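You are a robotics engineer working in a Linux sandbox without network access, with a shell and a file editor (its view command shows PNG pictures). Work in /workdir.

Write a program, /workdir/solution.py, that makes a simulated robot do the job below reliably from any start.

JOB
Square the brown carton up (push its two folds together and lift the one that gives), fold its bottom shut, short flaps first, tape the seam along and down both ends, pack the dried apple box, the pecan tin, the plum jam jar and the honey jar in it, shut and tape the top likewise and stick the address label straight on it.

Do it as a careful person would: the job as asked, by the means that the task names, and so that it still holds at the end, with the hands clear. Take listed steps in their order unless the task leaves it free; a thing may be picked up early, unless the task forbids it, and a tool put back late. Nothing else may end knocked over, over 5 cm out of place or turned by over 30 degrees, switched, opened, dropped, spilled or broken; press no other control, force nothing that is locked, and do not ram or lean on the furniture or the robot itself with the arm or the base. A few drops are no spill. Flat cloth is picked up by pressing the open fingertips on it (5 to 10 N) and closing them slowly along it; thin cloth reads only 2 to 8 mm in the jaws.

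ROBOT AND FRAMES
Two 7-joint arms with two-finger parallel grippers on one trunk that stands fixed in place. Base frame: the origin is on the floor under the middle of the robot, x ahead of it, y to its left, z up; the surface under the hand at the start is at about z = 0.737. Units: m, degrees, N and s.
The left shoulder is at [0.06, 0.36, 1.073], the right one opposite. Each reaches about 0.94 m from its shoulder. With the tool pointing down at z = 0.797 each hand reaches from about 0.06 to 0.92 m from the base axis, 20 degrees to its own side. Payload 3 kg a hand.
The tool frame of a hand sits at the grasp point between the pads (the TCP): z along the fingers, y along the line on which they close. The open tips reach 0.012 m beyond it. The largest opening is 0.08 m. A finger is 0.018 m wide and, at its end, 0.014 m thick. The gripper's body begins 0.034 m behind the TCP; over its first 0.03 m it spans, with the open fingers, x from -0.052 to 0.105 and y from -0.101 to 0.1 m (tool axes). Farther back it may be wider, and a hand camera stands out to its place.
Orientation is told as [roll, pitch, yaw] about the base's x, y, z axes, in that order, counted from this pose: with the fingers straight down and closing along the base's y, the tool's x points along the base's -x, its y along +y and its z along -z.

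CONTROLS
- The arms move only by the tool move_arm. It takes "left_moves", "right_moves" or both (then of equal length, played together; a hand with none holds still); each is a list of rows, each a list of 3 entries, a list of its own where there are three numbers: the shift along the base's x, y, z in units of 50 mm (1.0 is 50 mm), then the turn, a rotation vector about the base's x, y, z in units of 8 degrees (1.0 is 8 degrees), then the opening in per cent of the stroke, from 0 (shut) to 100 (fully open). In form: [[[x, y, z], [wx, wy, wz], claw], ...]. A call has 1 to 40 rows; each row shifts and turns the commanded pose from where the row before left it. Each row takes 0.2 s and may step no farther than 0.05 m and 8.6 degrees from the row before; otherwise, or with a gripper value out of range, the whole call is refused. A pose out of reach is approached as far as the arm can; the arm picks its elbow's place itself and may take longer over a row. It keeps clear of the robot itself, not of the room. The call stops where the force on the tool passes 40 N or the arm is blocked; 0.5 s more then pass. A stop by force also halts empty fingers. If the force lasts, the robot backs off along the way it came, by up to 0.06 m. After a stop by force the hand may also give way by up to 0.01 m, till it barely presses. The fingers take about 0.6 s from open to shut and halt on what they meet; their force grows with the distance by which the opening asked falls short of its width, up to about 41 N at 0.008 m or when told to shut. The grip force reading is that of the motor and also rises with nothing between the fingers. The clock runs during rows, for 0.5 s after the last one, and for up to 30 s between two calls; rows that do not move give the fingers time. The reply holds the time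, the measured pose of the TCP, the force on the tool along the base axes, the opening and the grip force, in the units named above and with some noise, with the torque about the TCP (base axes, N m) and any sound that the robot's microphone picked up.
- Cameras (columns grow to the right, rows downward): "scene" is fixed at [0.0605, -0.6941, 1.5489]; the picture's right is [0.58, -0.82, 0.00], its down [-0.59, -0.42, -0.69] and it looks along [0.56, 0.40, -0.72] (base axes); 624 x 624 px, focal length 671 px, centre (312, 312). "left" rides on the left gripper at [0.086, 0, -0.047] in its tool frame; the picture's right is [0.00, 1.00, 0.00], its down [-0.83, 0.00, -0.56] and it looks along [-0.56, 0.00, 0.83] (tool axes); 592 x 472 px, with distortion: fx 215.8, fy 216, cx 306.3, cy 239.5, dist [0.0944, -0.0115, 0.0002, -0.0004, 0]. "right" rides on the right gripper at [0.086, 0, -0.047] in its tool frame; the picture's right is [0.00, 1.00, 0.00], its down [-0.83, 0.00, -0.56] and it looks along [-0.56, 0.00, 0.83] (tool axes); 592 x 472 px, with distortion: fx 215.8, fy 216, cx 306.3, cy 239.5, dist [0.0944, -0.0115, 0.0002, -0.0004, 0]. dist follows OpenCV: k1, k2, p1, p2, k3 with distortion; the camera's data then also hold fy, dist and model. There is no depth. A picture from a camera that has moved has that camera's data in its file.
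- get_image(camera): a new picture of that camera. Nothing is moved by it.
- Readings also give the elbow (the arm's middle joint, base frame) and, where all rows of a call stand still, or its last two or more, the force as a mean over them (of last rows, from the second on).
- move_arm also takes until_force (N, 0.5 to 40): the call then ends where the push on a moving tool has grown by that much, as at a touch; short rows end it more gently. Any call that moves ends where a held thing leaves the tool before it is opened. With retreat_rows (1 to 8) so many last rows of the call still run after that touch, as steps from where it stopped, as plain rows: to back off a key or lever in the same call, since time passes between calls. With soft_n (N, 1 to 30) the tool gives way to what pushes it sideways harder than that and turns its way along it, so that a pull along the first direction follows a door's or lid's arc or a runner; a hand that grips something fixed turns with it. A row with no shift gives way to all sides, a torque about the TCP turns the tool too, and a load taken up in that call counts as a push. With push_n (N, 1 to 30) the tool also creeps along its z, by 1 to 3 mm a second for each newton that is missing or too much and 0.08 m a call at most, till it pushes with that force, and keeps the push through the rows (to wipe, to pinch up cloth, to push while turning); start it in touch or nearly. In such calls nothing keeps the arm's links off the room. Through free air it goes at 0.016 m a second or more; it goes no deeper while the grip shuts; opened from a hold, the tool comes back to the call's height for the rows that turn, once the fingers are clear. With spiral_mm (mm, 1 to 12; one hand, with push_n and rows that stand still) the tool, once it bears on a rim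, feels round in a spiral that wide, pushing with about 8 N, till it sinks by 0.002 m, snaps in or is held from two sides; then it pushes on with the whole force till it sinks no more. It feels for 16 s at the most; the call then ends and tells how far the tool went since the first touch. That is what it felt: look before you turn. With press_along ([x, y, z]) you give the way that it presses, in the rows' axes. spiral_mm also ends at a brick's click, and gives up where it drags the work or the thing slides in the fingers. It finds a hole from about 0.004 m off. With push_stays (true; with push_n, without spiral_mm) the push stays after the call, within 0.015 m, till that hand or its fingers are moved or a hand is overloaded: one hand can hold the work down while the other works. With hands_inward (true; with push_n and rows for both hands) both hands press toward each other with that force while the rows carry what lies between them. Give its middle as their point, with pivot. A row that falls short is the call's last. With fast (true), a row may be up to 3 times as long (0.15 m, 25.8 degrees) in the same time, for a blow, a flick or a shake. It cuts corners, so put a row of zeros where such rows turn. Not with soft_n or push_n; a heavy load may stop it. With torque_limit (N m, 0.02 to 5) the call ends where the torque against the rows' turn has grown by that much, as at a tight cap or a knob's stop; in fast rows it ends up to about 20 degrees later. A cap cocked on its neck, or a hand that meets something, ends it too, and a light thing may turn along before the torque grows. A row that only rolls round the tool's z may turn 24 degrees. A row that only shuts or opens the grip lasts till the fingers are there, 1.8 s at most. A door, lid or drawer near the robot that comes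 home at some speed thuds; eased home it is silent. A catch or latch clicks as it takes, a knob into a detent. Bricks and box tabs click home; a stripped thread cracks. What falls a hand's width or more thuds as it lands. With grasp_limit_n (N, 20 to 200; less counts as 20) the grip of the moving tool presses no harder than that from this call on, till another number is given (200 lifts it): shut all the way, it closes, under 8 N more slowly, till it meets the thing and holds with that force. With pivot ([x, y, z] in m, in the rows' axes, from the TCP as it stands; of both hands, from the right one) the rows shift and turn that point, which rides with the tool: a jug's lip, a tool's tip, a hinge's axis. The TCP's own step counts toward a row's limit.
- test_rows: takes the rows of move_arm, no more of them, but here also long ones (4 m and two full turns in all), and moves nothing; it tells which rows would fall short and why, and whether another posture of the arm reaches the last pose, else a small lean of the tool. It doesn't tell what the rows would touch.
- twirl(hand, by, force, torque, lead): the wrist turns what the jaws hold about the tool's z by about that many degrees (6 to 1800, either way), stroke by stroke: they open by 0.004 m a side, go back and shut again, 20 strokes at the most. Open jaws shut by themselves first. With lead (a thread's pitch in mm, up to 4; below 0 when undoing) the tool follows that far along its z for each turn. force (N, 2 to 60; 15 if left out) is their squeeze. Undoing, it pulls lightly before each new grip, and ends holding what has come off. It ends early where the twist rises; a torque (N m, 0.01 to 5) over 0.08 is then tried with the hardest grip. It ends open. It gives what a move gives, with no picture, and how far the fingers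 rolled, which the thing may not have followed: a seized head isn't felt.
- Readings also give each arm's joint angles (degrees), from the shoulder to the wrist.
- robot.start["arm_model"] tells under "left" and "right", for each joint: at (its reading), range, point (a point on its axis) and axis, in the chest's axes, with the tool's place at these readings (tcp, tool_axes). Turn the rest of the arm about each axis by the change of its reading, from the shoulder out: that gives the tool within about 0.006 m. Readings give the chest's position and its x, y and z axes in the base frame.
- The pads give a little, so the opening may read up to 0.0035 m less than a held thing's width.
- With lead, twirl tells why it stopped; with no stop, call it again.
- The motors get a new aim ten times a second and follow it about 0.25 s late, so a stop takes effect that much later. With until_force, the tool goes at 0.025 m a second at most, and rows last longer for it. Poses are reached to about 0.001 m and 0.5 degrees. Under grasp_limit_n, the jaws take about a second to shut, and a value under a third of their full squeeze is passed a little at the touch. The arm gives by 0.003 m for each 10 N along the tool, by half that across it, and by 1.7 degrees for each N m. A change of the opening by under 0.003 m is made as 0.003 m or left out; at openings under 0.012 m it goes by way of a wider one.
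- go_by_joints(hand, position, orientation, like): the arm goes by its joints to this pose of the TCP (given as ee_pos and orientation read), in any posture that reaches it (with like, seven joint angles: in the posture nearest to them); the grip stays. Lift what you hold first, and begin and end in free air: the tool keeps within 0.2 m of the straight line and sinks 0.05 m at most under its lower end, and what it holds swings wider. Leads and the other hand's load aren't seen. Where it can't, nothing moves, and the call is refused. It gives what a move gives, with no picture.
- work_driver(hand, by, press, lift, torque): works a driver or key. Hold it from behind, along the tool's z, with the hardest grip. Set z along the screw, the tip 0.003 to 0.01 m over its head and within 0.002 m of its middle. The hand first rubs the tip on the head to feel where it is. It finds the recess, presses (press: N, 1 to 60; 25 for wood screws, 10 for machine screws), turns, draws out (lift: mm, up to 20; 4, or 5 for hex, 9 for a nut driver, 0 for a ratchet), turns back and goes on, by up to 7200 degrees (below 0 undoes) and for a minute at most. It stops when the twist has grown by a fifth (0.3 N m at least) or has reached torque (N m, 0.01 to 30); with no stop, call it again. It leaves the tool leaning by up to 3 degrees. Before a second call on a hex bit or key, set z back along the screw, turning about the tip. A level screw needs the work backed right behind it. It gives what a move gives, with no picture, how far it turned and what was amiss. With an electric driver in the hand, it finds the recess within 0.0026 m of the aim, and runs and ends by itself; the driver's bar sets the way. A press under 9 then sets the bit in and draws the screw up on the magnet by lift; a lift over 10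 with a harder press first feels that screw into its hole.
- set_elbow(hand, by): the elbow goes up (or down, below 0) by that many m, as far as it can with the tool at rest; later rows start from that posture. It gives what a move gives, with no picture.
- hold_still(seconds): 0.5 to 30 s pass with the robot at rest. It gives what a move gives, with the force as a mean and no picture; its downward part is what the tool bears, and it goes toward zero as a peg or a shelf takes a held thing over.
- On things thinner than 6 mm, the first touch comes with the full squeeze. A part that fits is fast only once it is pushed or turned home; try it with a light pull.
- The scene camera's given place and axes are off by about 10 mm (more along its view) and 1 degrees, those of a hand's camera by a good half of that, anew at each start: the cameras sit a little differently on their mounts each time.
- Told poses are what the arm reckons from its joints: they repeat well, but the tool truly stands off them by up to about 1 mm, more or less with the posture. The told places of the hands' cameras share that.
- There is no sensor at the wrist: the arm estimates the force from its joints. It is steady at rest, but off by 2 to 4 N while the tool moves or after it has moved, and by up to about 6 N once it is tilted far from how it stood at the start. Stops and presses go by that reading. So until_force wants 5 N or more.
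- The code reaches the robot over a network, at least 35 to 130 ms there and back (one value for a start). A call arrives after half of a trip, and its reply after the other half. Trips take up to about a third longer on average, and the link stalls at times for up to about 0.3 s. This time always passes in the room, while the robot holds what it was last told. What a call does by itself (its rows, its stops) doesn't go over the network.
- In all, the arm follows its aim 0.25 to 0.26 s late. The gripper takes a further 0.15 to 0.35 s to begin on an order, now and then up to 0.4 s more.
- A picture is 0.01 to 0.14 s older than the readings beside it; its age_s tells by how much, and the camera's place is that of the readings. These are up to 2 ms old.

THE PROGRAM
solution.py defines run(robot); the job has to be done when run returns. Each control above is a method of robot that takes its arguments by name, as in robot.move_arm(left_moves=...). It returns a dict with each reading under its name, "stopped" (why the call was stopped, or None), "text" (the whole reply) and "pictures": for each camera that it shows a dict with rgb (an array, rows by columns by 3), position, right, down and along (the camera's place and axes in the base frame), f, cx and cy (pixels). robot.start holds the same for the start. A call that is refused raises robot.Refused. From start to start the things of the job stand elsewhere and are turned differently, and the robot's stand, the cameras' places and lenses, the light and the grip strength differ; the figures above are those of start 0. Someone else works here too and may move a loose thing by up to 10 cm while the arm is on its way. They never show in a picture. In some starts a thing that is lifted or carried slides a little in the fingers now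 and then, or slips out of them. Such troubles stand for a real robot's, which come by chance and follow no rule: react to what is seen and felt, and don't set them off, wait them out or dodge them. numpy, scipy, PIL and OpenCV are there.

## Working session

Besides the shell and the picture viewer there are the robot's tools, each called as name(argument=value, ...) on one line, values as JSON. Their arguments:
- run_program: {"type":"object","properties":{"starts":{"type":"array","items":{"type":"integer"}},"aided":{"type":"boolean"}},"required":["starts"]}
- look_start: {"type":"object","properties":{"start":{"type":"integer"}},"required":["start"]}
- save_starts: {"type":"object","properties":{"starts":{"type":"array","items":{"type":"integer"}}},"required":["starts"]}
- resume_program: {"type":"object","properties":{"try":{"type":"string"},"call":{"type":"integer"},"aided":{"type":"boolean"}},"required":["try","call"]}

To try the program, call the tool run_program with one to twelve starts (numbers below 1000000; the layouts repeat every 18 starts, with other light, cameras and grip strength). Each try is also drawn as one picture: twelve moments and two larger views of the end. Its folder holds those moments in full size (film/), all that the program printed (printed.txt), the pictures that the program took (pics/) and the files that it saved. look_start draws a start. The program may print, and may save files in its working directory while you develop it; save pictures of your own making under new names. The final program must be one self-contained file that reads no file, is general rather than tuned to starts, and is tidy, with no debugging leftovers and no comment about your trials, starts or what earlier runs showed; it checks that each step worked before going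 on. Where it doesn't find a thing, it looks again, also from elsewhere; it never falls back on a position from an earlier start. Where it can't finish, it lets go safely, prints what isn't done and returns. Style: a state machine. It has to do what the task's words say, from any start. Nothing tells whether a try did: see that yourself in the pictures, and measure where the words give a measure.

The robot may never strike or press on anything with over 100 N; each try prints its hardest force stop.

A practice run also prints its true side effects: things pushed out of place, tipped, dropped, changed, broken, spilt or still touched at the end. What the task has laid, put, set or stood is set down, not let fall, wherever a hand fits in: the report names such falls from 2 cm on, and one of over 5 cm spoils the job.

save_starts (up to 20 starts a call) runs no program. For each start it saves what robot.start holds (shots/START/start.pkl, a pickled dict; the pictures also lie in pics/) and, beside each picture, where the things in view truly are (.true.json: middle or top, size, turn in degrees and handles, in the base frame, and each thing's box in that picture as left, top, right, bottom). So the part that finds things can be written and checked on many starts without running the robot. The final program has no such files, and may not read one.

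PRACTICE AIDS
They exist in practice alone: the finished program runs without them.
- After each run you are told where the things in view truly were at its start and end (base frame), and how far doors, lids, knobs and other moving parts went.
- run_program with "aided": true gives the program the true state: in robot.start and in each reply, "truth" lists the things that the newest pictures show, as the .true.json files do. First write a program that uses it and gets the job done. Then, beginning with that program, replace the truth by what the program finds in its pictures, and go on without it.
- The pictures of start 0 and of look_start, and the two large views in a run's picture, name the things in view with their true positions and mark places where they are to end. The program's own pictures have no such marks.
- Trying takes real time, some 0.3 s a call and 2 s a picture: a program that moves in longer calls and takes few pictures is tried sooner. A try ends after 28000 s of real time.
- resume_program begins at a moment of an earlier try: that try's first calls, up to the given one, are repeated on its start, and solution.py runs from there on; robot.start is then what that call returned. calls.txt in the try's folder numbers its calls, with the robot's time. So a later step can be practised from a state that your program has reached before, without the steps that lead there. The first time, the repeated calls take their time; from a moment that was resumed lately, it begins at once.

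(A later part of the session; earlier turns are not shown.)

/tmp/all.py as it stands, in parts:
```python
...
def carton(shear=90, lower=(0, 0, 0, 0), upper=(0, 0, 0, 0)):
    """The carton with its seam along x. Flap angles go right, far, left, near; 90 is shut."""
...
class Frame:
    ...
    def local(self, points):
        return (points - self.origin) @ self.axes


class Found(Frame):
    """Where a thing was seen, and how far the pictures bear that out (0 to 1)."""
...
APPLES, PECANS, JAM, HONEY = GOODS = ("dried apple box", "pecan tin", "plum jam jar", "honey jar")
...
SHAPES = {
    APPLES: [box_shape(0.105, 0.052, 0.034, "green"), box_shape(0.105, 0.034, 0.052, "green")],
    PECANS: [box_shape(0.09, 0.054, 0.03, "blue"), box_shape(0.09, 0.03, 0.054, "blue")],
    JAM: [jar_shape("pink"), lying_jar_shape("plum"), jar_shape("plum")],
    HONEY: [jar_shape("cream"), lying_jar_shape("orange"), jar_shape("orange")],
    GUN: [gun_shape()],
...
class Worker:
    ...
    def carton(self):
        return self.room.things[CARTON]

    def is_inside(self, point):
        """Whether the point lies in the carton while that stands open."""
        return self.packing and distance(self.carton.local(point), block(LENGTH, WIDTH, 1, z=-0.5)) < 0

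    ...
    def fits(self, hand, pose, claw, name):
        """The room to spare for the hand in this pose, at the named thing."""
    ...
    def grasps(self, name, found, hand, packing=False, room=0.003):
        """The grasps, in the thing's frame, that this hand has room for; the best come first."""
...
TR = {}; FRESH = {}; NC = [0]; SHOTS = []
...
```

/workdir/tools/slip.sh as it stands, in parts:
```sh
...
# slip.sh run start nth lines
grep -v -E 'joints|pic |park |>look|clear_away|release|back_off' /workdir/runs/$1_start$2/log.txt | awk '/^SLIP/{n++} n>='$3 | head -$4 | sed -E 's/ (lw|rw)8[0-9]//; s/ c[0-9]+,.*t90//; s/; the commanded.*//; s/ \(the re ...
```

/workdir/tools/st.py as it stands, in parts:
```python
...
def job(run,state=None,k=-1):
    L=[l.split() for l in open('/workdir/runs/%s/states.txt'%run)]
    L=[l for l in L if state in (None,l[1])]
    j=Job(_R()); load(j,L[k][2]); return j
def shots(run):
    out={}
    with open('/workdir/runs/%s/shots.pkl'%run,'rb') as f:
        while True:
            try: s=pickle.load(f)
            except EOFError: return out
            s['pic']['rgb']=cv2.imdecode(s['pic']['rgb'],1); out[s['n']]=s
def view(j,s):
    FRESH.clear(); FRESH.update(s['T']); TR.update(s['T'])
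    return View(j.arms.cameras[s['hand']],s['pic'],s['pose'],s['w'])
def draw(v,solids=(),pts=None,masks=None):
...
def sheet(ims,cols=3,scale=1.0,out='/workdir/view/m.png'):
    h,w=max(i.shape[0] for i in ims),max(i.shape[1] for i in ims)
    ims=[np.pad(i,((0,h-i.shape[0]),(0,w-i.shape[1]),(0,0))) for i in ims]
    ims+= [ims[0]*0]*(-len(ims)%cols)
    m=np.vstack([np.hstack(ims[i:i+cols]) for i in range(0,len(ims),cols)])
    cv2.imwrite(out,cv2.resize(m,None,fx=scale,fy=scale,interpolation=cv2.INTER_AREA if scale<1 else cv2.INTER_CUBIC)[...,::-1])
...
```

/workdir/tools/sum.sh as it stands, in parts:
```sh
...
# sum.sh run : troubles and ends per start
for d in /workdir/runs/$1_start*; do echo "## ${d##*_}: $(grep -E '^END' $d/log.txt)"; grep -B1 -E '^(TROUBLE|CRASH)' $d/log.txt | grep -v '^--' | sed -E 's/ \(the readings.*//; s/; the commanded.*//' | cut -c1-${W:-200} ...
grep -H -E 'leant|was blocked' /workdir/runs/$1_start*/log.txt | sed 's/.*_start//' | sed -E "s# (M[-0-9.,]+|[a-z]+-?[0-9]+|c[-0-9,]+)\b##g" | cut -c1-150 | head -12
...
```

run_program(starts=[1022,1032,1009,1026,1028,1031,1033,1036,1038,1042], aided=true)

```text
start 1022: the program ran to its end; ended at 1211 s after 614 calls; force stops 1, the hardest at 40 N; side effects: none; picture: runs/073_start1022/film.png
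truly, at the start (base frame, m): brown carton middle [0.48, -0.347, 0.735], turned -83.0 degrees; dried apple box middle [0.462, 0.089, 0.751], turned -113.0 degrees; brown carton inside top [0.436, -0.353, 0.822], turned -83.0 degrees; pecan tin middle [0.577, -0.002, 0.749], turned 118.0 degrees; plum jam jar middle [0.489, -0.14, 0.762], turned -73.0 degrees; honey jar middle [0.435, -0.057, 0.762], turned -179.0 degrees; address label middle [0.701, -0.041, 0.809], turned -99.0 degrees; brown carton back wall middle [0.5, -0.516, 0.745], turned to 178.0 degrees (shut 90.0, open 0.0); brown carton back top flap middle [0.594, -0.504, 0.745], turned to 0.0 degrees (shut 90.0, open 0.0); brown carton back bottom flap middle [0.407, -0.527, 0.745], turned to 0.0 degrees (shut 90.0, open 0.0); brown carton right bottom flap middle [0.415, -0.562, 0.738], turned to -0.0 degrees (shut 90.0, open 0.0); brown carton left wall middle [0.476, -0.312, 0.742], turned to 2.0 degrees (shut 90.0, open 0.0); brown carton front top flap middle [0.573, -0.336, 0.735], turned to 0.0 degrees (shut 90.0, open 0.0); brown carton front bottom flap middle [0.387, -0.358, 0.735], turned to 0.0 degrees (shut 90.0, open 0.0); brown carton left top flap middle [0.565, -0.301, 0.742], turned to 0.0 degrees (shut 90.0, open 0.0); label feeder middle [0.727, -0.045, 0.771], turned -99.0 degrees
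truly, at the end (base frame, m): brown carton middle [0.504, -0.471, 0.786], turned -179.0 degrees; address label middle [0.51, -0.34, 0.838], turned -88.0 degrees; brown carton front top flap middle [0.503, -0.428, 0.836], turned to 90.2 degrees (shut 90.0, open 0.0); brown carton right top flap middle [0.421, -0.384, 0.833], turned to 90.0 degrees (shut 90.0, open 0.0); brown carton right wall middle [0.377, -0.386, 0.786], turned to 87.8 degrees (shut 90.0, open 0.0); red tape gun middle [0.587, -0.704, 0.763], turned -1.0 degrees; brown carton back top flap middle [0.495, -0.341, 0.836], turned to 90.2 degrees (shut 90.0, open 0.0); brown carton left top flap middle [0.578, -0.384, 0.833], turned to 90.0 degrees (shut 90.0, open 0.0)
truly, parts that move: brown carton back wall turns from 90 (shut) to 0 (open) degrees: 178 at the start, 45 to 178 on the way, 92.2 at the end; brown carton back top flap turns from 90 (shut) to 0 (open) degrees: 0 at the start, -5.9 to 90.3 on the way, 90.2 at the end; brown carton back bottom flap turns from 90 (shut) to 0 (open) degrees: 0 at the start, 0 to 90.3 on the way, 90 at the end; brown carton right bottom flap turns from 90 (shut) to 0 (open) degrees: -0 at the start, -0 to 145.1 on the way, 89.7 at the end; brown carton left wall turns from 90 (shut) to 0 (open) degrees: 2 at the start, 2 to 135 on the way, 87.8 at the end; brown carton front top flap turns from 90 (shut) to 0 (open) degrees: 0 at the start, -85.7 to 90.3 on the way, 90.2 at the end; brown carton front bottom flap turns from 90 (shut) to 0 (open) degrees: 0 at the start, 0 to 90.3 on the way, 90 at the end; brown carton left top flap turns from 90 (shut) to 0 (open) degrees: 0 at the start, -0.6 to 133.7 on the way, 90 at the end
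Trying to square the carton up: stopped in row 1 (right hand): the force on the tool passed its limit at 40 N (the readings are from after the stop); the commanded pose is now the measured one
The carton is packed, taped and labelled.

start 1032: the program ran to its end; ended at 1423 s after 737 calls; force stops 0; side effects: none; picture: runs/073_start1032/film.png
truly, at the start (base frame, m): brown carton middle [0.454, -0.181, 0.75], turned -70.0 degrees; dried apple box middle [0.344, 0.191, 0.766], turned -89.0 degrees; brown carton inside top [0.412, -0.197, 0.837], turned -70.0 degrees; pecan tin middle [0.448, 0.237, 0.764], turned -69.0 degrees; plum jam jar middle [0.493, 0.058, 0.777], turned -89.0 degrees; honey jar middle [0.394, 0.026, 0.777], turned -93.0 degrees; address label middle [0.597, 0.122, 0.824], turned -79.0 degrees; brown carton back top flap middle [0.601, -0.308, 0.76], turned to 0.0 degrees (shut 90.0, open 0.0); brown carton back wall middle [0.513, -0.341, 0.76], turned to 178.0 degrees (shut 90.0, open 0.0); brown carton front top flap middle [0.542, -0.149, 0.75], turned to 0.0 degrees (shut 90.0, open 0.0); brown carton left top flap middle [0.526, -0.117, 0.757], turned to 0.0 degrees (shut 90.0, open 0.0); brown carton left wall middle [0.442, -0.148, 0.757], turned to 2.0 degrees (shut 90.0, open 0.0); label feeder middle [0.623, 0.127, 0.786], turned -79.0 degrees; brown carton back bottom flap middle [0.425, -0.373, 0.76], turned to 0.0 degrees (shut 90.0, open 0.0); brown carton front bottom flap middle [0.366, -0.214, 0.75], turned to 0.0 degrees (shut 90.0, open 0.0); brown carton left bottom flap middle [0.357, -0.179, 0.757], turned to 0.0 degrees (shut 90.0, open 0.0)
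truly, at the end (base frame, m): brown carton middle [0.548, -0.3, 0.801], turned -171.0 degrees; address label middle [0.526, -0.173, 0.854], turned -81.0 degrees; red tape gun middle [0.601, -0.58, 0.778], turned 23.0 degrees
truly, parts that move: brown carton back top flap turns from 90 (shut) to 0 (open) degrees: 0 at the start, -5.4 to 90.3 on the way, 90.2 at the end; brown carton back wall turns from 90 (shut) to 0 (open) degrees: 178 at the start, 45 to 178 on the way, 92.2 at the end; brown carton front top flap turns from 90 (shut) to 0 (open) degrees: 0 at the start, -86.5 to 90.3 on the way, 90.2 at the end; brown carton left top flap turns from 90 (shut) to 0 (open) degrees: 0 at the start, -0.5 to 133 on the way, 90 at the end; brown carton left wall turns from 90 (shut) to 0 (open) degrees: 2 at the start, 2 to 135 on the way, 87.8 at the end; brown carton back bottom flap turns from 90 (shut) to 0 (open) degrees: 0 at the start, 0 to 90.3 on the way, 90 at the end; brown carton front bottom flap turns from 90 (shut) to 0 (open) degrees: 0 at the start, -0.2 to 90.3 on the way, 90 at the end; brown carton left bottom flap turns from 90 (shut) to 0 (open) degrees: 0 at the start, 0 to 146.5 on the way, 89.7 at the end
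The carton is packed, taped and labelled.

start 1009: the program ran to its end; ended at 1120 s after 573 calls; force stops 0; side effects: none; picture: runs/073_start1009/film.png
truly, at the start (base frame, m): brown carton middle [0.588, -0.268, 0.75], turned -81.0 degrees; dried apple box middle [0.553, 0.027, 0.765], turned -87.0 degrees; brown carton inside top [0.544, -0.275, 0.836], turned -81.0 degrees; pecan tin middle [0.668, 0.029, 0.763], turned -162.0 degrees; plum jam jar middle [0.579, -0.08, 0.776], turned 87.0 degrees; honey jar middle [0.465, -0.135, 0.776], turned -51.0 degrees; address label middle [0.849, -0.068, 0.823], turned -77.0 degrees; brown carton back bottom flap middle [0.521, -0.45, 0.76], turned to 0.0 degrees (shut 90.0, open 0.0); brown carton right bottom flap middle [0.53, -0.484, 0.753], turned to -0.0 degrees (shut 90.0, open 0.0); brown carton back wall middle [0.614, -0.436, 0.76], turned to 178.0 degrees (shut 90.0, open 0.0); brown carton front bottom flap middle [0.495, -0.282, 0.75], turned to 0.0 degrees (shut 90.0, open 0.0); brown carton left bottom flap middle [0.493, -0.247, 0.757], turned to 0.0 degrees (shut 90.0, open 0.0); brown carton back top flap middle [0.706, -0.422, 0.76], turned to 0.0 degrees (shut 90.0, open 0.0); brown carton left wall middle [0.582, -0.233, 0.757], turned to 2.0 degrees (shut 90.0, open 0.0); brown carton front top flap middle [0.68, -0.254, 0.75], turned to 0.0 degrees (shut 90.0, open 0.0); brown carton left top flap middle [0.671, -0.22, 0.757], turned to 0.0 degrees (shut 90.0, open 0.0)
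truly, at the end (base frame, m): brown carton middle [0.593, -0.359, 0.8], turned 178.0 degrees; address label middle [0.6, -0.231, 0.853], turned -92.0 degrees
truly, parts that move: brown carton back bottom flap turns from 90 (shut) to 0 (open) degrees: 0 at the start, 0 to 90.3 on the way, 90 at the end; brown carton right bottom flap turns from 90 (shut) to 0 (open) degrees: -0 at the start, -0 to 144.5 on the way, 89.7 at the end; brown carton back wall turns from 90 (shut) to 0 (open) degrees: 178 at the start, 45 to 178 on the way, 91.9 at the end; brown carton front bottom flap turns from 90 (shut) to 0 (open) degrees: 0 at the start, -0.1 to 90.3 on the way, 90 at the end; brown carton left bottom flap turns from 90 (shut) to 0 (open) degrees: 0 at the start, 0 to 146.8 on the way, 89.7 at the end; brown carton back top flap turns from 90 (shut) to 0 (open) degrees: 0 at the start, -5.8 to 90.3 on the way, 90.2 at the end; brown carton left wall turns from 90 (shut) to 0 (open) degrees: 2 at the start, 2 to 135 on the way, 88.1 at the end; brown carton front top flap turns from 90 (shut) to 0 (open) degrees: 0 at the start, -85.7 to 90.3 on the way, 90.2 at the end
The carton is packed, taped and labelled.

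start 1026: the program ran to its end; ended at 1540 s after 741 calls; force stops 5, the hardest at 141 N; side effects: none; picture: runs/073_start1026/film.png
truly, at the start (base frame, m): brown carton middle [0.626, -0.223, 0.749], turned -100.0 degrees; dried apple box middle [0.572, 0.027, 0.764], turned -103.0 degrees; brown carton inside top [0.582, -0.216, 0.836], turned -100.0 degrees; pecan tin middle [0.679, 0.162, 0.762], turned -87.0 degrees; plum jam jar middle [0.661, 0.062, 0.776], turned 106.0 degrees; honey jar middle [0.492, 0.071, 0.776], turned 81.0 degrees; address label middle [0.788, 0.063, 0.822], turned -72.0 degrees; brown carton front bottom flap middle [0.533, -0.207, 0.749], turned to 0.0 degrees (shut 90.0, open 0.0); brown carton back bottom flap middle [0.503, -0.374, 0.759], turned to 0.0 degrees (shut 90.0, open 0.0); brown carton left bottom flap middle [0.543, -0.173, 0.756], turned to 0.0 degrees (shut 90.0, open 0.0); brown carton back wall middle [0.596, -0.391, 0.759], turned to 178.0 degrees (shut 90.0, open 0.0); brown carton left wall middle [0.632, -0.189, 0.756], turned to 2.0 degrees (shut 90.0, open 0.0); brown carton right bottom flap middle [0.501, -0.409, 0.752], turned to -0.0 degrees (shut 90.0, open 0.0); brown carton right wall middle [0.589, -0.425, 0.752], turned to 2.0 degrees (shut 90.0, open 0.0); brown carton front top flap middle [0.718, -0.24, 0.749], turned to 0.0 degrees (shut 90.0, open 0.0); brown carton left top flap middle [0.72, -0.205, 0.756], turned to 0.0 degrees (shut 90.0, open 0.0)
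truly, at the end (base frame, m): brown carton middle [0.576, -0.273, 0.8], turned -173.0 degrees; address label middle [0.557, -0.146, 0.852], turned -83.0 degrees; red tape gun middle [0.584, -0.61, 0.776], turned -16.0 degrees
truly, parts that move: brown carton front bottom flap turns from 90 (shut) to 0 (open) degrees: 0 at the start, -0.1 to 90.3 on the way, 90 at the end; brown carton back bottom flap turns from 90 (shut) to 0 (open) degrees: 0 at the start, 0 to 90.3 on the way, 90 at the end; brown carton left bottom flap turns from 90 (shut) to 0 (open) degrees: 0 at the start, -0.1 to 145 on the way, 89.7 at the end; brown carton back wall turns from 90 (shut) to 0 (open) degrees: 178 at the start, 45 to 178 on the way, 92.2 at the end; brown carton left wall turns from 90 (shut) to 0 (open) degrees: 2 at the start, 2 to 135 on the way, 87.8 at the end; brown carton right bottom flap turns from 90 (shut) to 0 (open) degrees: -0 at the start, -0 to 146 on the way, 89.7 at the end; brown carton right wall turns from 90 (shut) to 0 (open) degrees: 2 at the start, 2 to 135 on the way, 87.8 at the end; brown carton front top flap turns from 90 (shut) to 0 (open) degrees: 0 at the start, -86.3 to 90.3 on the way, 90.2 at the end
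Trying to pack the goods: stopped in row 28 (right hand): the force on the tool passed its limit at 78 N (the readings are from after the stop); the commanded pose is now the measured one
Trying to pack the goods: stopped in row 27 (right hand): the force on the tool passed its limit at 136 N (the readings are from after the stop); the commanded pose is now the measured one
Trying to pack the goods: stopped in row 27 (right hand): the force on the tool passed its limit at 141 N (the readings are from after the stop); the commanded pose is now the measured one
Trying to pack the goods: stopped in row 28 (right hand): the force on the tool passed its limit at 52 N (the readings are from after the stop); the commanded pose is now the measured one
Trying to pack the goods: the dried apple box is nowhere to be seen
Trying to pack the goods: stopped in row 27 (right hand): the force on the tool passed its limit at 48 N (the readings are from after the stop); the commanded pose is now the measured one
The carton is packed, taped and labelled.

start 1028: the program ran to its end; ended at 1231 s after 613 calls; force stops 0; side effects: none; picture: runs/073_start1028/film.png
truly, at the start (base frame, m): brown carton middle [0.654, -0.03, 0.746], turned -98.0 degrees; dried apple box middle [0.476, 0.25, 0.761], turned -70.0 degrees; brown carton inside top [0.61, -0.024, 0.833], turned -98.0 degrees; pecan tin middle [0.639, 0.345, 0.759], turned -26.0 degrees; plum jam jar middle [0.6, 0.172, 0.773], turned 115.0 degrees; honey jar middle [0.462, 0.143, 0.773], turned -80.0 degrees; address label middle [0.701, 0.204, 0.82], turned -95.0 degrees; brown carton back wall middle [0.631, -0.198, 0.756], turned to 178.0 degrees (shut 90.0, open 0.0); brown carton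 back bottom flap middle [0.538, -0.186, 0.756], turned to 0.0 degrees (shut 90.0, open 0.0); brown carton back top flap middle [0.724, -0.211, 0.756], turned to 0.0 degrees (shut 90.0, open 0.0); brown carton front bottom flap middle [0.561, -0.017, 0.746], turned to 0.0 degrees (shut 90.0, open 0.0); brown carton left wall middle [0.659, 0.005, 0.753], turned to 2.0 degrees (shut 90.0, open 0.0); brown carton front top flap middle [0.747, -0.043, 0.746], turned to 0.0 degrees (shut 90.0, open 0.0); brown carton left bottom flap middle [0.57, 0.017, 0.753], turned to 0.0 degrees (shut 90.0, open 0.0); label feeder middle [0.727, 0.201, 0.782], turned -95.0 degrees; brown carton left top flap middle [0.748, -0.008, 0.753], turned to 0.0 degrees (shut 90.0, open 0.0)
truly, at the end (base frame, m): brown carton middle [0.556, -0.247, 0.797], turned -170.0 degrees; address label middle [0.529, -0.119, 0.849], turned -80.0 degrees
truly, parts that move: brown carton back wall turns from 90 (shut) to 0 (open) degrees: 178 at the start, 45 to 178 on the way, 92.2 at the end; brown carton back bottom flap turns from 90 (shut) to 0 (open) degrees: 0 at the start, 0 to 90.3 on the way, 90 at the end; brown carton back top flap turns from 90 (shut) to 0 (open) degrees: 0 at the start, -5.5 to 90.3 on the way, 90.2 at the end; brown carton front bottom flap turns from 90 (shut) to 0 (open) degrees: 0 at the start, -0.1 to 90.3 on the way, 90 at the end; brown carton left wall turns from 90 (shut) to 0 (open) degrees: 2 at the start, 2 to 135 on the way, 87.8 at the end; brown carton front top flap turns from 90 (shut) to 0 (open) degrees: 0 at the start, -85.2 to 90.3 on the way, 90.2 at the end; brown carton left bottom flap turns from 90 (shut) to 0 (open) degrees: 0 at the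 start, 0 to 146.9 on the way, 89.7 at the end; brown carton left top flap turns from 90 (shut) to 0 (open) degrees: 0 at the start, -0.3 to 132.1 on the way, 90 at the end
Trying to make room for the carton: stopped in row 4 (left hand): the held thing left the tool; the commanded pose is now the measured one
The carton is packed, taped and labelled.

start 1031: the program ran to its end; ended at 1160 s after 611 calls; force stops 1, the hardest at 40 N; side effects: none; picture: runs/073_start1031/film.png
truly, at the start (base frame, m): brown carton middle [0.622, -0.127, 0.751], turned -90.0 degrees; dried apple box middle [0.473, 0.182, 0.766], turned -56.0 degrees; brown carton inside top [0.577, -0.127, 0.837], turned -90.0 degrees; pecan tin middle [0.586, 0.219, 0.764], turned -176.0 degrees; plum jam jar middle [0.573, 0.138, 0.777], turned -98.0 degrees; honey jar middle [0.476, 0.031, 0.777], turned -84.0 degrees; address label middle [0.714, 0.138, 0.824], turned -90.0 degrees; brown carton front bottom flap middle [0.528, -0.126, 0.751], turned to 0.0 degrees (shut 90.0, open 0.0); brown carton left bottom flap middle [0.532, -0.091, 0.757], turned to 0.0 degrees (shut 90.0, open 0.0); brown carton back bottom flap middle [0.527, -0.296, 0.76], turned to 0.0 degrees (shut 90.0, open 0.0); brown carton left wall middle [0.622, -0.092, 0.757], turned to 2.0 degrees (shut 90.0, open 0.0); brown carton right bottom flap middle [0.531, -0.331, 0.754], turned to -0.0 degrees (shut 90.0, open 0.0); brown carton back wall middle [0.621, -0.297, 0.76], turned to 178.0 degrees (shut 90.0, open 0.0); brown carton right wall middle [0.621, -0.332, 0.754], turned to 2.0 degrees (shut 90.0, open 0.0); brown carton left top flap middle [0.712, -0.092, 0.757],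 turned to 0.0 degrees (shut 90.0, open 0.0); brown carton front top flap middle [0.716, -0.127, 0.751], turned to 0.0 degrees (shut 90.0, open 0.0)
truly, at the end (base frame, m): brown carton middle [0.571, -0.199, 0.801], turned -167.0 degrees; address label middle [0.541, -0.074, 0.854], turned -77.0 degrees; red tape gun middle [0.63, -0.545, 0.778], turned 10.0 degrees
truly, parts that move: brown carton front bottom flap turns from 90 (shut) to 0 (open) degrees: 0 at the start, -0.1 to 90.3 on the way, 90 at the end; brown carton left bottom flap turns from 90 (shut) to 0 (open) degrees: 0 at the start, 0 to 145.8 on the way, 89.7 at the end; brown carton back bottom flap turns from 90 (shut) to 0 (open) degrees: 0 at the start, 0 to 90.3 on the way, 90 at the end; brown carton left wall turns from 90 (shut) to 0 (open) degrees: 2 at the start, 2 to 135 on the way, 87.9 at the end; brown carton right bottom flap turns from 90 (shut) to 0 (open) degrees: -0 at the start, -0 to 144.3 on the way, 89.7 at the end; brown carton back wall turns from 90 (shut) to 0 (open) degrees: 178 at the start, 45 to 178 on the way, 92.1 at the end; brown carton right wall turns from 90 (shut) to 0 (open) degrees: 2 at the start, 2 to 135 on the way, 87.9 at the end; brown carton left top flap turns from 90 (shut) to 0 (open) degrees: 0 at the start, -0.5 to 134.5 on the way, 90 at the end
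Trying to square the carton up: stopped in row 4 (right hand): the force on the tool passed its limit at 40 N (the readings are from after the stop); the commanded pose is now the measured one
The carton is packed, taped and labelled.

start 1033: the program ran to its end; ended at 588 s after 281 calls; force stops 0; side effects: none; picture: runs/073_start1033/film.png
truly, at the start (base frame, m): brown carton middle [0.65, -0.17, 0.75], turned -122.0 degrees; dried apple box middle [0.461, 0.055, 0.765], turned -97.0 degrees; brown carton inside top [0.612, -0.146, 0.837], turned -122.0 degrees; pecan tin middle [0.513, 0.206, 0.763], turned 119.0 degrees; plum jam jar middle [0.414, 0.244, 0.777], turned 98.0 degrees; honey jar middle [0.452, -0.094, 0.777], turned -88.0 degrees; address label middle [0.697, 0.105, 0.823], turned -69.0 degrees; brown carton back wall middle [0.561, -0.314, 0.76], turned to 178.0 degrees (shut 90.0, open 0.0); brown carton back top flap middle [0.641, -0.364, 0.76], turned to 0.0 degrees (shut 90.0, open 0.0); brown carton right wall middle [0.542, -0.344, 0.753], turned to 2.0 degrees (shut 90.0, open 0.0); brown carton right top flap middle [0.619, -0.391, 0.753], turned to -0.0 degrees (shut 90.0, open 0.0); brown carton back bottom flap middle [0.481, -0.265, 0.76], turned to 0.0 degrees (shut 90.0, open 0.0); brown carton right bottom flap middle [0.466, -0.297, 0.753], turned to -0.0 degrees (shut 90.0, open 0.0); label feeder middle [0.722, 0.114, 0.786], turned -69.0 degrees; red tape gun middle [0.637, -0.544, 0.777], turned 23.0 degrees; brown carton front top flap middle [0.73, -0.219, 0.75], turned to 0.0 degrees (shut 90.0, open 0.0)
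truly, at the end (base frame, m): brown carton middle [0.583, -0.196, 0.885], turned 15.0 degrees; dried apple box middle [0.522, 0.219, 0.765], turned -52.0 degrees; pecan tin middle [0.757, 0.279, 0.763], turned 29.0 degrees; plum jam jar middle [0.414, 0.244, 0.777], turned 98.0 degrees; honey jar middle [0.62, 0.221, 0.777], turned -88.0 degrees; address label middle [0.697, 0.105, 0.823], turned -69.0 degrees; strainer hopper middle [0.62, 0.583, 0.784], turned -87.0 degrees; red tape gun middle [0.62, -0.569, 0.775], turned 30.0 degrees
truly, parts that move: brown carton back wall turns from 90 (shut) to 0 (open) degrees: 178 at the start, 45 to 178 on the way, 91.8 at the end; brown carton back top flap turns from 90 (shut) to 0 (open) degrees: 0 at the start, -0.1 to 0.7 on the way, 0.4 at the end; brown carton right wall turns from 90 (shut) to 0 (open) degrees: 2 at the start, 2 to 135 on the way, 88.2 at the end; brown carton right top flap turns from 90 (shut) to 0 (open) degrees: -0 at the start, -0 to -0 on the way, -0 at the end; brown carton back bottom flap turns from 90 (shut) to 0 (open) degrees: 0 at the start, 0 to 90.3 on the way, 53.1 at the end; brown carton right bottom flap turns from 90 (shut) to 0 (open) degrees: -0 at the start, -0 to 144.1 on the way, 88.8 at the end; brown carton front top flap turns from 90 (shut) to 0 (open) degrees: 0 at the start, -0.8 to 1 on the way, 0.9 at the end; brown carton left bottom flap turns from 90 (shut) to 0 (open) degrees: 0 at the start, 0 to 147.4 on the way, 89.8 at the end
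Trying to tape the bottom: stopped in row 5 (right hand): the held thing left the tool; the commanded pose is now the measured one
Trying to tape the bottom: the tape gun is nowhere to be seen
Trying to tape the bottom: the tape gun is nowhere to be seen
Trying to tape the bottom: the tape gun is nowhere to be seen
Trying to tape the bottom: the tape gun is nowhere to be seen
Not done: tape the bottom; turn it upright; open it for packing; pack the goods; see that they are all in; fold the top's short flaps; fold the top's long flaps; tape the top; lay the label on; press the label down

start 1036: the program ran to its end; ended at 1214 s after 607 calls; force stops 1, the hardest at 40 N; side effects: none; picture: runs/073_start1036/film.png
truly, at the start (base frame, m): brown carton middle [0.584, -0.123, 0.732], turned -82.0 degrees; dried apple box middle [0.407, 0.28, 0.747], turned 69.0 degrees; brown carton inside top [0.54, -0.13, 0.819], turned -82.0 degrees; pecan tin middle [0.498, 0.174, 0.745], turned 19.0 degrees; plum jam jar middle [0.558, 0.079, 0.759], turned -99.0 degrees; honey jar middle [0.379, 0.094, 0.759], turned -7.0 degrees; address label middle [0.611, 0.208, 0.805], turned -98.0 degrees; label feeder middle [0.637, 0.205, 0.768], turned -98.0 degrees; brown carton back bottom flap middle [0.516, -0.305, 0.742], turned to 0.0 degrees (shut 90.0, open 0.0); brown carton front bottom flap middle [0.491, -0.137, 0.732], turned to 0.0 degrees (shut 90.0, open 0.0); brown carton left bottom flap middle [0.49, -0.102, 0.739], turned to 0.0 degrees (shut 90.0, open 0.0); brown carton back wall middle [0.609, -0.291, 0.742], turned to 178.0 degrees (shut 90.0, open 0.0); brown carton left wall middle [0.579, -0.088, 0.739], turned to 2.0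 degrees (shut 90.0, open 0.0); brown carton right bottom flap middle [0.525, -0.339, 0.735], turned to -0.0 degrees (shut 90.0, open 0.0); brown carton right wall middle [0.614, -0.326, 0.735], turned to 2.0 degrees (shut 90.0, open 0.0); brown carton back top flap middle [0.702, -0.278, 0.742], turned to 0.0 degrees (shut 90.0, open 0.0)
truly, at the end (base frame, m): brown carton middle [0.558, -0.282, 0.783], turned -171.0 degrees; address label middle [0.539, -0.153, 0.835], turned -81.0 degrees; strainer hopper middle [0.572, 0.61, 0.766], turned -85.0 degrees
truly, parts that move: brown carton back bottom flap turns from 90 (shut) to 0 (open) degrees: 0 at the start, 0 to 90.3 on the way, 90 at the end; brown carton front bottom flap turns from 90 (shut) to 0 (open) degrees: 0 at the start, 0 to 90.3 on the way, 90 at the end; brown carton left bottom flap turns from 90 (shut) to 0 (open) degrees: 0 at the start, 0 to 145.5 on the way, 89.7 at the end; brown carton back wall turns from 90 (shut) to 0 (open) degrees: 178 at the start, 45 to 178 on the way, 92.2 at the end; brown carton left wall turns from 90 (shut) to 0 (open) degrees: 2 at the start, 2 to 135 on the way, 87.8 at the end; brown carton right bottom flap turns from 90 (shut) to 0 (open) degrees: -0 at the start, -0 to 145.7 on the way, 89.7 at the end; brown carton right wall turns from 90 (shut) to 0 (open) degrees: 2 at the start, 2 to 135 on the way, 87.8 at the end; brown carton back top flap turns from 90 (shut) to 0 (open) degrees: 0 at the start, -5.8 to 90.3 on the way, 90.2 at the end
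Trying to square the carton up: stopped in row 2 (right hand): the force on the tool passed its limit at 40 N (the readings are from after the stop); the commanded pose is now the measured one
Trying to tape the top: stopped in row 3 (right hand): the held thing left the tool; the commanded pose is now the measured one
The carton is packed, taped and labelled.

start 1038: the program ran to its end; ended at 1136 s after 583 calls; force stops 0; side effects: none; picture: runs/073_start1038/film.png
truly, at the start (base frame, m): brown carton middle [0.66, -0.108, 0.742], turned -106.0 degrees; dried apple box middle [0.57, 0.244, 0.757], turned -69.0 degrees; brown carton inside top [0.617, -0.095, 0.829], turned -106.0 degrees; pecan tin middle [0.696, 0.29, 0.755], turned 52.0 degrees; plum jam jar middle [0.684, 0.108, 0.769], turned -157.0 degrees; honey jar middle [0.526, 0.099, 0.769], turned -76.0 degrees; address label middle [0.852, 0.122, 0.815], turned -62.0 degrees; brown carton back bottom flap middle [0.523, -0.245, 0.752], turned to 0.0 degrees (shut 90.0, open 0.0); brown carton right bottom flap middle [0.517, -0.28, 0.745], turned to -0.0 degrees (shut 90.0, open 0.0); brown carton back wall middle [0.613, -0.271, 0.752], turned to 178.0 degrees (shut 90.0, open 0.0); brown carton right wall middle [0.603, -0.305, 0.745], turned to 2.0 degrees (shut 90.0, open 0.0); brown carton front bottom flap middle [0.569, -0.082, 0.742], turned to 0.0 degrees (shut 90.0, open 0.0); brown carton back top flap middle [0.703, -0.297, 0.752], turned to 0.0 degrees (shut 90.0, open 0.0); brown carton right top flap middle [0.69, -0.329, 0.745], turned to -0.0 degrees (shut 90.0, open 0.0); brown carton left bottom flap middle [0.583, -0.049, 0.749], turned to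 0.0 degrees (shut 90.0, open 0.0); brown carton left wall middle [0.669, -0.074, 0.749], turned to 2.0 degrees (shut 90.0, open 0.0)
truly, at the end (base frame, m): brown carton middle [0.592, -0.293, 0.793], turned 178.0 degrees; address label middle [0.598, -0.163, 0.846], turned -92.0 degrees
truly, parts that move: brown carton back bottom flap turns from 90 (shut) to 0 (open) degrees: 0 at the start, 0 to 90.3 on the way, 90 at the end; brown carton right bottom flap turns from 90 (shut) to 0 (open) degrees: -0 at the start, -0 to 146.9 on the way, 89.7 at the end; brown carton back wall turns from 90 (shut) to 0 (open) degrees: 178 at the start, 45 to 178 on the way, 92.2 at the end; brown carton right wall turns from 90 (shut) to 0 (open) degrees: 2 at the start, 2 to 135 on the way, 87.8 at the end; brown carton front bottom flap turns from 90 (shut) to 0 (open) degrees: 0 at the start, 0 to 90.3 on the way, 90 at the end; brown carton back top flap turns from 90 (shut) to 0 (open) degrees: 0 at the start, -5.3 to 90.3 on the way, 90.2 at the end; brown carton right top flap turns from 90 (shut) to 0 (open) degrees: -0 at the start, -0 to 133.3 on the way, 90 at the end; brown carton left bottom flap turns from 90 (shut) to 0 (open) degrees: 0 at the start, 0 to 146.1 on the way, 89.7 at the end
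The carton is packed, taped and labelled.

start 1042: the program ran to its end; ended at 1185 s after 612 calls; force stops 1, the hardest at 40 N; side effects: none; picture: runs/073_start1042/film.png
truly, at the start (base frame, m): brown carton middle [0.607, -0.217, 0.741], turned -70.0 degrees; dried apple box middle [0.575, 0.148, 0.756], turned 30.0 degrees; brown carton inside top [0.565, -0.233, 0.828], turned -70.0 degrees; pecan tin middle [0.703, 0.102, 0.754], turned 88.0 degrees; plum jam jar middle [0.614, 0.01, 0.768], turned -107.0 degrees; honey jar middle [0.524, 0.019, 0.768], turned 70.0 degrees; address label middle [0.843, 0.006, 0.814], turned -93.0 degrees; brown carton left bottom flap middle [0.51, -0.215, 0.748], turned to 0.0 degrees (shut 90.0, open 0.0); brown carton front bottom flap middle [0.518, -0.25, 0.741], turned to 0.0 degrees (shut 90.0, open 0.0); brown carton left wall middle [0.594, -0.184, 0.748], turned to 2.0 degrees (shut 90.0, open 0.0); brown carton back bottom flap middle [0.577, -0.409, 0.751], turned to 0.0 degrees (shut 90.0, open 0.0); brown carton back wall middle [0.665, -0.377, 0.751], turned to 178.0 degrees (shut 90.0, open 0.0); brown carton left top flap middle [0.679, -0.153, 0.748], turned to 0.0 degrees (shut 90.0, open 0.0); brown carton front top flap middle [0.695, -0.185, 0.741], turned to 0.0 degrees (shut 90.0, open 0.0); brown carton right bottom flap middle [0.593, -0.441, 0.744], turned to -0.0 degrees (shut 90.0, open 0.0); brown carton right wall middle [0.677, -0.41, 0.744], turned to 2.0 degrees (shut 90.0, open 0.0)
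truly, at the end (base frame, m): brown carton middle [0.595, -0.266, 0.792], turned 177.0 degrees; address label middle [0.603, -0.135, 0.844], turned -93.0 degrees; red tape gun middle [0.614, -0.614, 0.768], turned 16.0 degrees
truly, parts that move: brown carton left bottom flap turns from 90 (shut) to 0 (open) degrees: 0 at the start, 0 to 145 on the way, 89.7 at the end; brown carton front bottom flap turns from 90 (shut) to 0 (open) degrees: 0 at the start, -0.1 to 90.3 on the way, 90 at the end; brown carton left wall turns from 90 (shut) to 0 (open) degrees: 2 at the start, 2 to 135 on the way, 87.8 at the end; brown carton back bottom flap turns from 90 (shut) to 0 (open) degrees: 0 at the start, 0 to 90.3 on the way, 90 at the end; brown carton back wall turns from 90 (shut) to 0 (open) degrees: 178 at the start, 45 to 178 on the way, 92.2 at the end; brown carton left top flap turns from 90 (shut) to 0 (open) degrees: 0 at the start, -1.5 to 131.7 on the way, 90 at the end; brown carton front top flap turns from 90 (shut) to 0 (open) degrees: 0 at the start, -85.3 to 90.3 on the way, 90.2 at the end; brown carton right bottom flap turns from 90 (shut) to 0 (open) degrees: -0 at the start, -0 to 145 on the way, 89.7 at the end
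Trying to square the carton up: stopped in row 6 (right hand): the force on the tool passed its limit at 40 N (the readings are from after the stop); the commanded pose is now the measured one
The carton is packed, taped and labelled.
```

```bash
cd /workdir && awk '/^== pack/{p=1} p' runs/073_start1026/log.txt | grep -v -E 'pic |park ' | sed -E 's/ (lw|rw)8[0-9]//; s/ t90//; s/; the commanded.*//; s/ \(the readings.*//' | cut -c1-170 | head -30
```

```text
== pack @276 t572 real758
    joints -8,-25,-30,136,-13,66,-30
#279 >look L 728,249,1040 F-1,-1,0 w80 ftf-49 c585,-273,800 y-172  
   see dried apple box 0.781,0.240,122.065 trust 0.98 shape0 err 1,0 0.1 
#281 >take L 781,240,853 F-2,0,1 w80 ftf-49 c585,-273,800 y-172  
   see dried apple box 0.781,0.240,121.877 trust 0.92 shape0 err 1,0 -0.1 
#283 >take L 781,241,834 F-1,-1,0 w65 ftf-49 c585,-273,800 y-172  
#284 take L 782,240,793 F-1,-0,-0 w65 e20 c585,-273,800 y-172 !! stopped in row 6 (left hand): the force on the tool changed by as much as was asked
#285 take L 780,240,853 F-1,-1,-2 w65 ftf-49 c585,-273,800 y-172  
#286 >take L 780,240,854 F-0,-1,-1 w80 ftf-49 c585,-273,800 y-172  
   see dried apple box 0.835,0.224,123.012 trust 0.85 shape0 err 2,0 0.0 
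#288 >take L 825,241,854 F-3,-1,-0 w80 ftf-49 c585,-273,800 y-172  
   see dried apple box 0.834,0.224,123.004 trust 0.85 shape0 err 1,0 0.0 
#290 >take L 823,241,834 F-2,-1,-0 w65 ftf-49 c585,-273,800 y-172  
#291 take L 823,242,774 F-1,-1,2 w65 ftf-49 c585,-273,800 y-172  
    joints 4,65,7,60,-8,55,-45
#292 take L 823,242,774 F-1,-1,2 w51 ftf-49 c585,-273,800 y-172  
    joints 4,65,7,60,-8,55,-45
#293 take L 823,241,803 F-1,-2,-1 w51 ftf-49 c585,-273,800 y-172  
    joints 4,62,8,61,-8,58,-45
#294 >put L 530,97,804 F-2,-1,1 w51 c585,-273,800 y-172  
#295 put L 528,97,774 F-1,-0,-0 w51 c585,-273,800 y-172  
#296 release L 528,97,774 F-1,-0,0 w71 c585,-273,800 y-172  
#297 put L 529,97,844 F0,-2,-1 w71 c585,-273,800 y-172  
== pack @297 t611 real803
#298 >look L 534,83,1044 F-1,-0,-2 w80 c585,-273,800 y-172  
   see dried apple box 0.540,0.080,122.963 trust 0.99 shape0 err 1,0 -0.0 
#300 >look L 486,-70,1146 F-1,-1,-0 w80 | R 486,-305,1146 F1,-0,2 w80 ftf-49 c585,-273,800 y-172  
   see carton 0.569,-0.188,7.899 [-48.1   0.3  -1.2  78. ] trust 0.69 err -1,-1 yaw -0.1 | ftf-49
#304 >take R 537,86,853 F2,-1,1 w80 c585,-273,800 y-172  
```

```bash
cd /workdir && awk '/^== tape_bottom/{p=1} p' runs/073_start1033/log.txt | grep -v -E 'park ' | sed -E 's/ (lw|rw)8[0-9]//; s/ t90//; s/; the commanded.*//; s/ \(the readings.*//; s/ [a-z]bf[0-9]+//g' | cut -c1-170 | head -24; grep -B3 -A12 "left the tool" runs/073_start1036/log.txt | grep -E "take|approach|see tape|withdraw|put" | sed -E 's/ (lw|rw)8[0-9]//; s/ t90//; s/; the commanded.*//; s/ [a-z]tf[0-9]+//g' | cut -c1-170
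```

```text
== tape_bottom @162 t339 real409
#163 >look L 480,6,1172 F2,0,-0 w80 | R 482,-229,1172 F1,1,-0 w80 c583,-196,885 y15  
#164 pic left
#165 pic right
   see carton 0.565,-0.111,14.814 [56.6 53.3] trust 0.89 err 2,1 yaw -0.2 |
#167 >look R 659,-521,1044 F1,0,-0 w80 c583,-196,885 y15  
#168 pic right
   see tape gun 0.666,-0.520,23.427 trust 0.72 shape0 err -0,1 0.4 
#169 >take R 595,-580,858 F-0,1,0 w80 c583,-196,885 y15  
#170 pic right
   see tape gun 0.664,-0.521,22.908 trust 0.80 shape0 err -2,0 -0.1 
#171 >take R 594,-580,837 F0,1,1 w48 c583,-196,885 y15  
#172 take R 594,-580,778 F1,1,0 w48  c583,-196,885 y15  
#173 take R 594,-580,777 F0,0,-0 w22  c583,-196,885 y15  
#174 take R 593,-580,807 F1,0,-5 w22 c583,-196,885 y15  
#175 >approach R 593,-580,938 F0,1,-0 w0 e622 c583,-196,885 y15 !! heard: thud stopped in row 5 (right hand): the held thing left the tool
TROUBLE tape_bottom stopped in row 5 (right hand): the held thing left the tool
#176 back_off R 593,-580,978 F1,2,-1 w0 c583,-196,885 y15  
#177 clear_away R 593,-580,979 F1,2,-1 w0 c583,-196,885 y15  
#178 release R 593,-580,979 F1,2,-0 w70 c583,-196,885 y15  
    joints -10,-24,-27,136,-12,66,-31
== tape_bottom @180 t372 real446
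#181 >look L 482,8,1173 F-0,0,0 w80 | R 482,-228,1172 F2,0,-0 w80 c583,-196,885 y15  
#182 pic left
#472 >take R 627,-516,820 F-3,-0,0 w48 c562,-282,783 y-171  
#473 take R 626,-516,760 F-1,-2,-0 w48 c562,-282,783 y-171  
#474 take R 625,-516,760 F-2,-1,1 w22 c562,-282,783 y-171  
#475 take R 626,-516,790 F-2,-2,0 w0 c562,-282,783 y-171 !! stopped in row 3 (right hand): the held thing left the tool
```

```bash
cd /workdir && awk '/^#304 /{p=1} p' runs/073_start1026/log.txt | grep -v -E 'pic |park |>look|clear_away|release' | sed -E 's/ (lw|rw)8[0-9]//; s/ t90//; s/; the commanded.*//; s/ \(the readings.*//; s/ c585,-273,800 y-172//; s/ ftf-49//' | cut -c1-170 | head -16; grep -E "passed its limit" runs/073_start1026/log.txt | grep '^#' | cut -c1-120; grep "see tape" runs/073_start1033/log.txt | sed -n '5,9p'
cat > /tmp/t.py <<'E'
exec(open('/workdir/tools/st.py').read())
r='073_start1033'; j=job(r,'tape_bottom',1); S=shots(r); N=[n for n in S if n>183][:3]; V=[view(j,S[n]) for n in N]
print(TR['red tape gun']); 
r2='073_start1033'; N0=[168]
sheet([draw(view(j,S[168]))[100:400,150:450],draw(V[0])[100:400,150:450],draw(V[1])[100:400,150:450]],3,1.5)
E
python3 /tmp/t.py
```

```text
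#304 >take R 537,86,853 F2,-1,1 w80  
   see dried apple box 0.540,0.078,122.745 trust 0.86 shape0 err 1,-2 -0.3 
#306 >take R 537,83,834 F2,-1,2 w65  
#307 take R 536,83,774 F0,0,0 w65  
#308 take R 536,83,774 F0,0,0 w51  
#309 take R 536,82,803 F3,-0,1 w51  
#310 >approach R 564,-214,994 F0,-0,1 w51  
#311 pack_box R 562,-216,835 F2,0,2 w51  
#312 lower_gently R 562,-217,800 F2,-2,3 w51  
#313 pack_box R 547,-219,787 F3,-0,2 w51  
#315 pack_box R 555,-217,819 F2,-1,3 w68  
#316 pack_box R 588,-213,813 F2,0,1 w0  
#317 pack_box R 588,-213,813 F2,0,1 w0  
#318 pack_box R 565,-215,784 F2,-1,2 w0  
#319 pack_box R 565,-215,784 F2,-1,2 w40  
#320 pack_box R 565,-215,784 F2,-1,2 w80  
#337 >take R 480,-219,902 F2,-1,5 w80 M0.2,0.5,0.1 e50 ftf-49 c580,-271,800 y-173 t90 !! stopped in row 28 (right hand):
#355 >take R 476,-204,902 F3,0,7 w80 M0.0,0.7,-0.2 e50 ftf-49 c581,-271,800 y-173 t90 !! stopped in row 27 (right hand):
#373 >take R 475,-205,902 F3,-2,3 w80 M0.3,0.5,-0.1 e50 ftf-49 c581,-271,800 y-173 t90 !! stopped in row 27 (right hand)
#407 >take R 479,-216,906 F2,1,2 w80 e55 ftf-48 c582,-265,800 y-172 t90 !! stopped in row 28 (right hand): the force on 
#450 >take R 479,-190,901 F2,-1,3 w80 e49 ftf-48 c582,-265,800 y-172 t90 !! stopped in row 27 (right hand): the force on
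   see tape gun 0.712,-0.594,16.875 trust 0.38 shape0 err 14,-15 -23.1 
   see tape gun 0.686,-0.551,35.504 trust 0.14 shape0 err -11,28 -4.5 
   see tape gun 0.620,0.140,0.000 trust 0.05 shape0 err -77,720 -40.0 
   see tape gun 0.653,-0.553,39.681 trust 0.03 shape0 err -45,26 -0.3 
   see tape gun 0.420,0.240,8.000 trust 0.06 shape0 err -274,817 -31.0 
{'name': 'red tape gun', 'centre': [0.676, -0.609, 0.776], 'size': [0.307, 0.125, 0.058], 'yaw': 40.0, 'tilt': 175, 'foot_top_z': [0.734, 0.817], 'handles': [[0.594, -0.656, 0.769]]}
```

View /workdir/view/m.png

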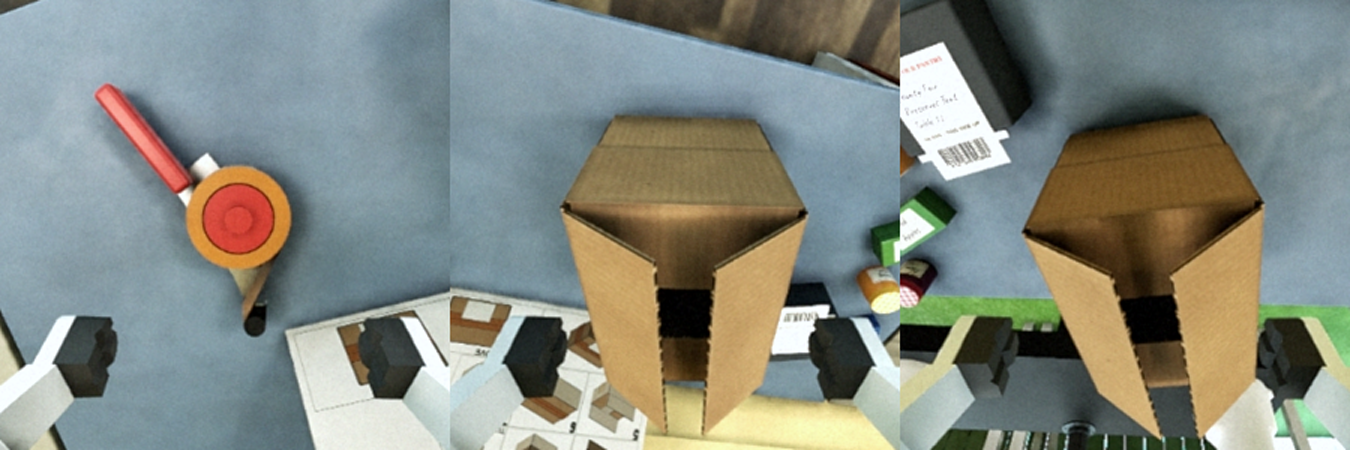

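```bash
cd /workdir && awk '/^#320 /{p=1} /^#338 /{exit} p' runs/073_start1026/log.txt | grep -v -E 'park |clear_away|release' | sed -E 's/ (lw|rw)8[0-9]//; s/ t90//; s/; the commanded.*//; s/ \(the readings.*//; s/ c585,-273,800 y-172//; s/ ftf-49//' | cut -c1-150; grep "see dried" runs/073_start1026/log.txt | tail -22 | cut -c24-100 | awk '{print $3,$4,$6,$7,$8}' | tr '\n' ';'
```

```text
#320 pack_box R 565,-215,784 F2,-1,2 w80  
#321 pack_box R 560,-217,783 F0,-1,1 w80 c581,-274,800 y-173  
#322 pack_box R 573,-215,978 F1,-2,0 w72 c581,-274,800 y-173  
== check_packed @322 t662 real865
#323 >look R 572,-214,962 F0,-2,1 w80 c581,-274,800 y-173  
#324 pic right
   see dried apple box 0.475,-0.224,92.896 trust 0.43 shape0 err -4,1 -5.1 
== pack @324 t664 real867
#325 >look R 568,-181,1044 F2,-2,2 w80 c581,-274,800 y-173  
#326 pic right
   see dried apple box 0.470,-0.228,95.072 trust 0.44 shape0 err -9,-3 -2.9 
    joints -14,-23,-24,136,-10,66,-32
    joints -5,-25,-32,136,-14,66,-29
#330 >look L 595,84,1043 F-3,1,-0 w80 c581,-274,800 y-173  
#331 pic left
   see dried apple box 0.679,0.153,93.759 trust 0.39 shape0 err 200,378 -4.2 
#333 >look R 614,-501,1043 F2,-3,3 w80 c581,-274,800 y-173  
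#334 pic right
   see dried apple box 0.467,-0.170,105.786 trust 0.43 shape0 err -12,55 7.8 
#335 >look R 677,-206,1045 F2,-2,1 w80 c581,-274,800 y-173  
#336 pic right
   see dried apple box 0.479,-0.224,96.502 trust 0.67 shape0 err -0,1 -1.5 
#337 >take R 480,-219,902 F2,-1,5 w80 M0.2,0.5,0.1 e50 c580,-271,800 y-173 !! stopped in row 28 (right hand): the force on the tool passed its limit a
TROUBLE pack stopped in row 28 (right hand): the force on the tool passed its limit at 78 N
0.37 shape0 199,393 -5.9 ;0.34 shape1 -51,-659 76.2 ;0.69 shape0 -0,1 -1.4 ;0.43 shape0 -4,-1 1.2 ;0.39 shape1 -1,-4 -1.9 ;0.39 shape0 199,372 -7.3 ;0.36 shape0 -32,27 -88.0 ;0.59 shape0 -4,1 0.0 ;0.42 shape0 199,373 -6.8 ;0.44 shape0 -4,-1 0.6 ;0.24 shape0 90,470 -16.0 ;0.39 shape0 -5,-1 1.1 ;0.39 shape1 -2,-3 -2.6 ;0.41 shape0 200,372 -5.7 ;0.35 shape0 -34,26 -88.1 ;0.67 shape0 -0,1 1.2 ;0.51 shape0 -5,-2 0.7 ;0.38 shape0 -7,-4 -0.4 ;0.41 shape0 200,372 -5.6 ;0.34 shape1 -46,-665 75.3 ;0.62 shape0 -3,1 0.1 ;0.60 shape0 -3,-1 -1.0 ;
```

```bash
cd /workdir && cat > /tmp/t.py <<'E'
exec(open('/workdir/tools/st.py').read())
r='073_start1033'; j=job(r,'tape_bottom',1); S=shots(r); last=None; N=[]
for n,s in S.items():
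    t=s['T'].get('red tape gun')
    if t and n>160:
        k=(t['centre'],t['yaw'],t['tilt'])
        if k!=last: print(n,k)
        last=k
        if s['hand']=='right' and s['pose'][0][1]<-.45 and n>180: N.append(n)
sheet([draw(view(j,S[n]))[110:370,170:430] for n in (N[0],N[1],N[-1])],3,1.5)
r='073_start1026'; j=job(r,'pack',2); f=Found(SHAPES[APPLES][0],(.479,-.224,96.5),j.room.table,1); j.room.things[APPLES]=f
print(j.packing,j.packed,j.is_inside(f.origin),j.carton.pose,j.carton.local(f.origin)*1000)
G=j.grasps(APPLES,f,'right',room=-.005); print(len(G),[ (j.fits('right',f(g)[0],80,APPLES),j.is_inside(f(g)[0][0])) for g in G[:3]])
E
python3 /tmp/t.py; grep -n "^def block" -A4 src/*.py | cut -d- -f3-
```

```text
168 ([0.637, -0.544, 0.777], 23.0, 0)
190 ([0.676, -0.609, 0.776], 40.0, 175)
192 ([0.676, -0.61, 0.775], 40.0, 176)
215 ([0.66, -0.599, 0.776], 37.0, 175)
217 ([0.659, -0.598, 0.776], 37.0, 175)
240 ([0.644, -0.588, 0.776], 35.0, 175)
242 ([0.644, -0.588, 0.775], 35.0, 175)
265 ([0.629, -0.578, 0.775], 32.0, 176)
267 ([0.628, -0.575, 0.776], 32.0, 175)
True [] True [ 0.6 -0.2  7.9] [-94.  -23.1   0. ]
4 [(np.float64(-0.0006881518412182004), np.True_), (np.float64(-0.0006881518412182004), np.True_), (np.float64(-0.0030430810344685144), np.True_)]
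src/b_shapes.py:14:def block(length, width, height, x=0.0, y=0.0, z=0.0):
    return slab(vec(x - length / 2, y - width / 2, z), X * length, Y * width, Z * height)


def drum(radius, height, x=0.0, y=0.0, z=0.0):
```

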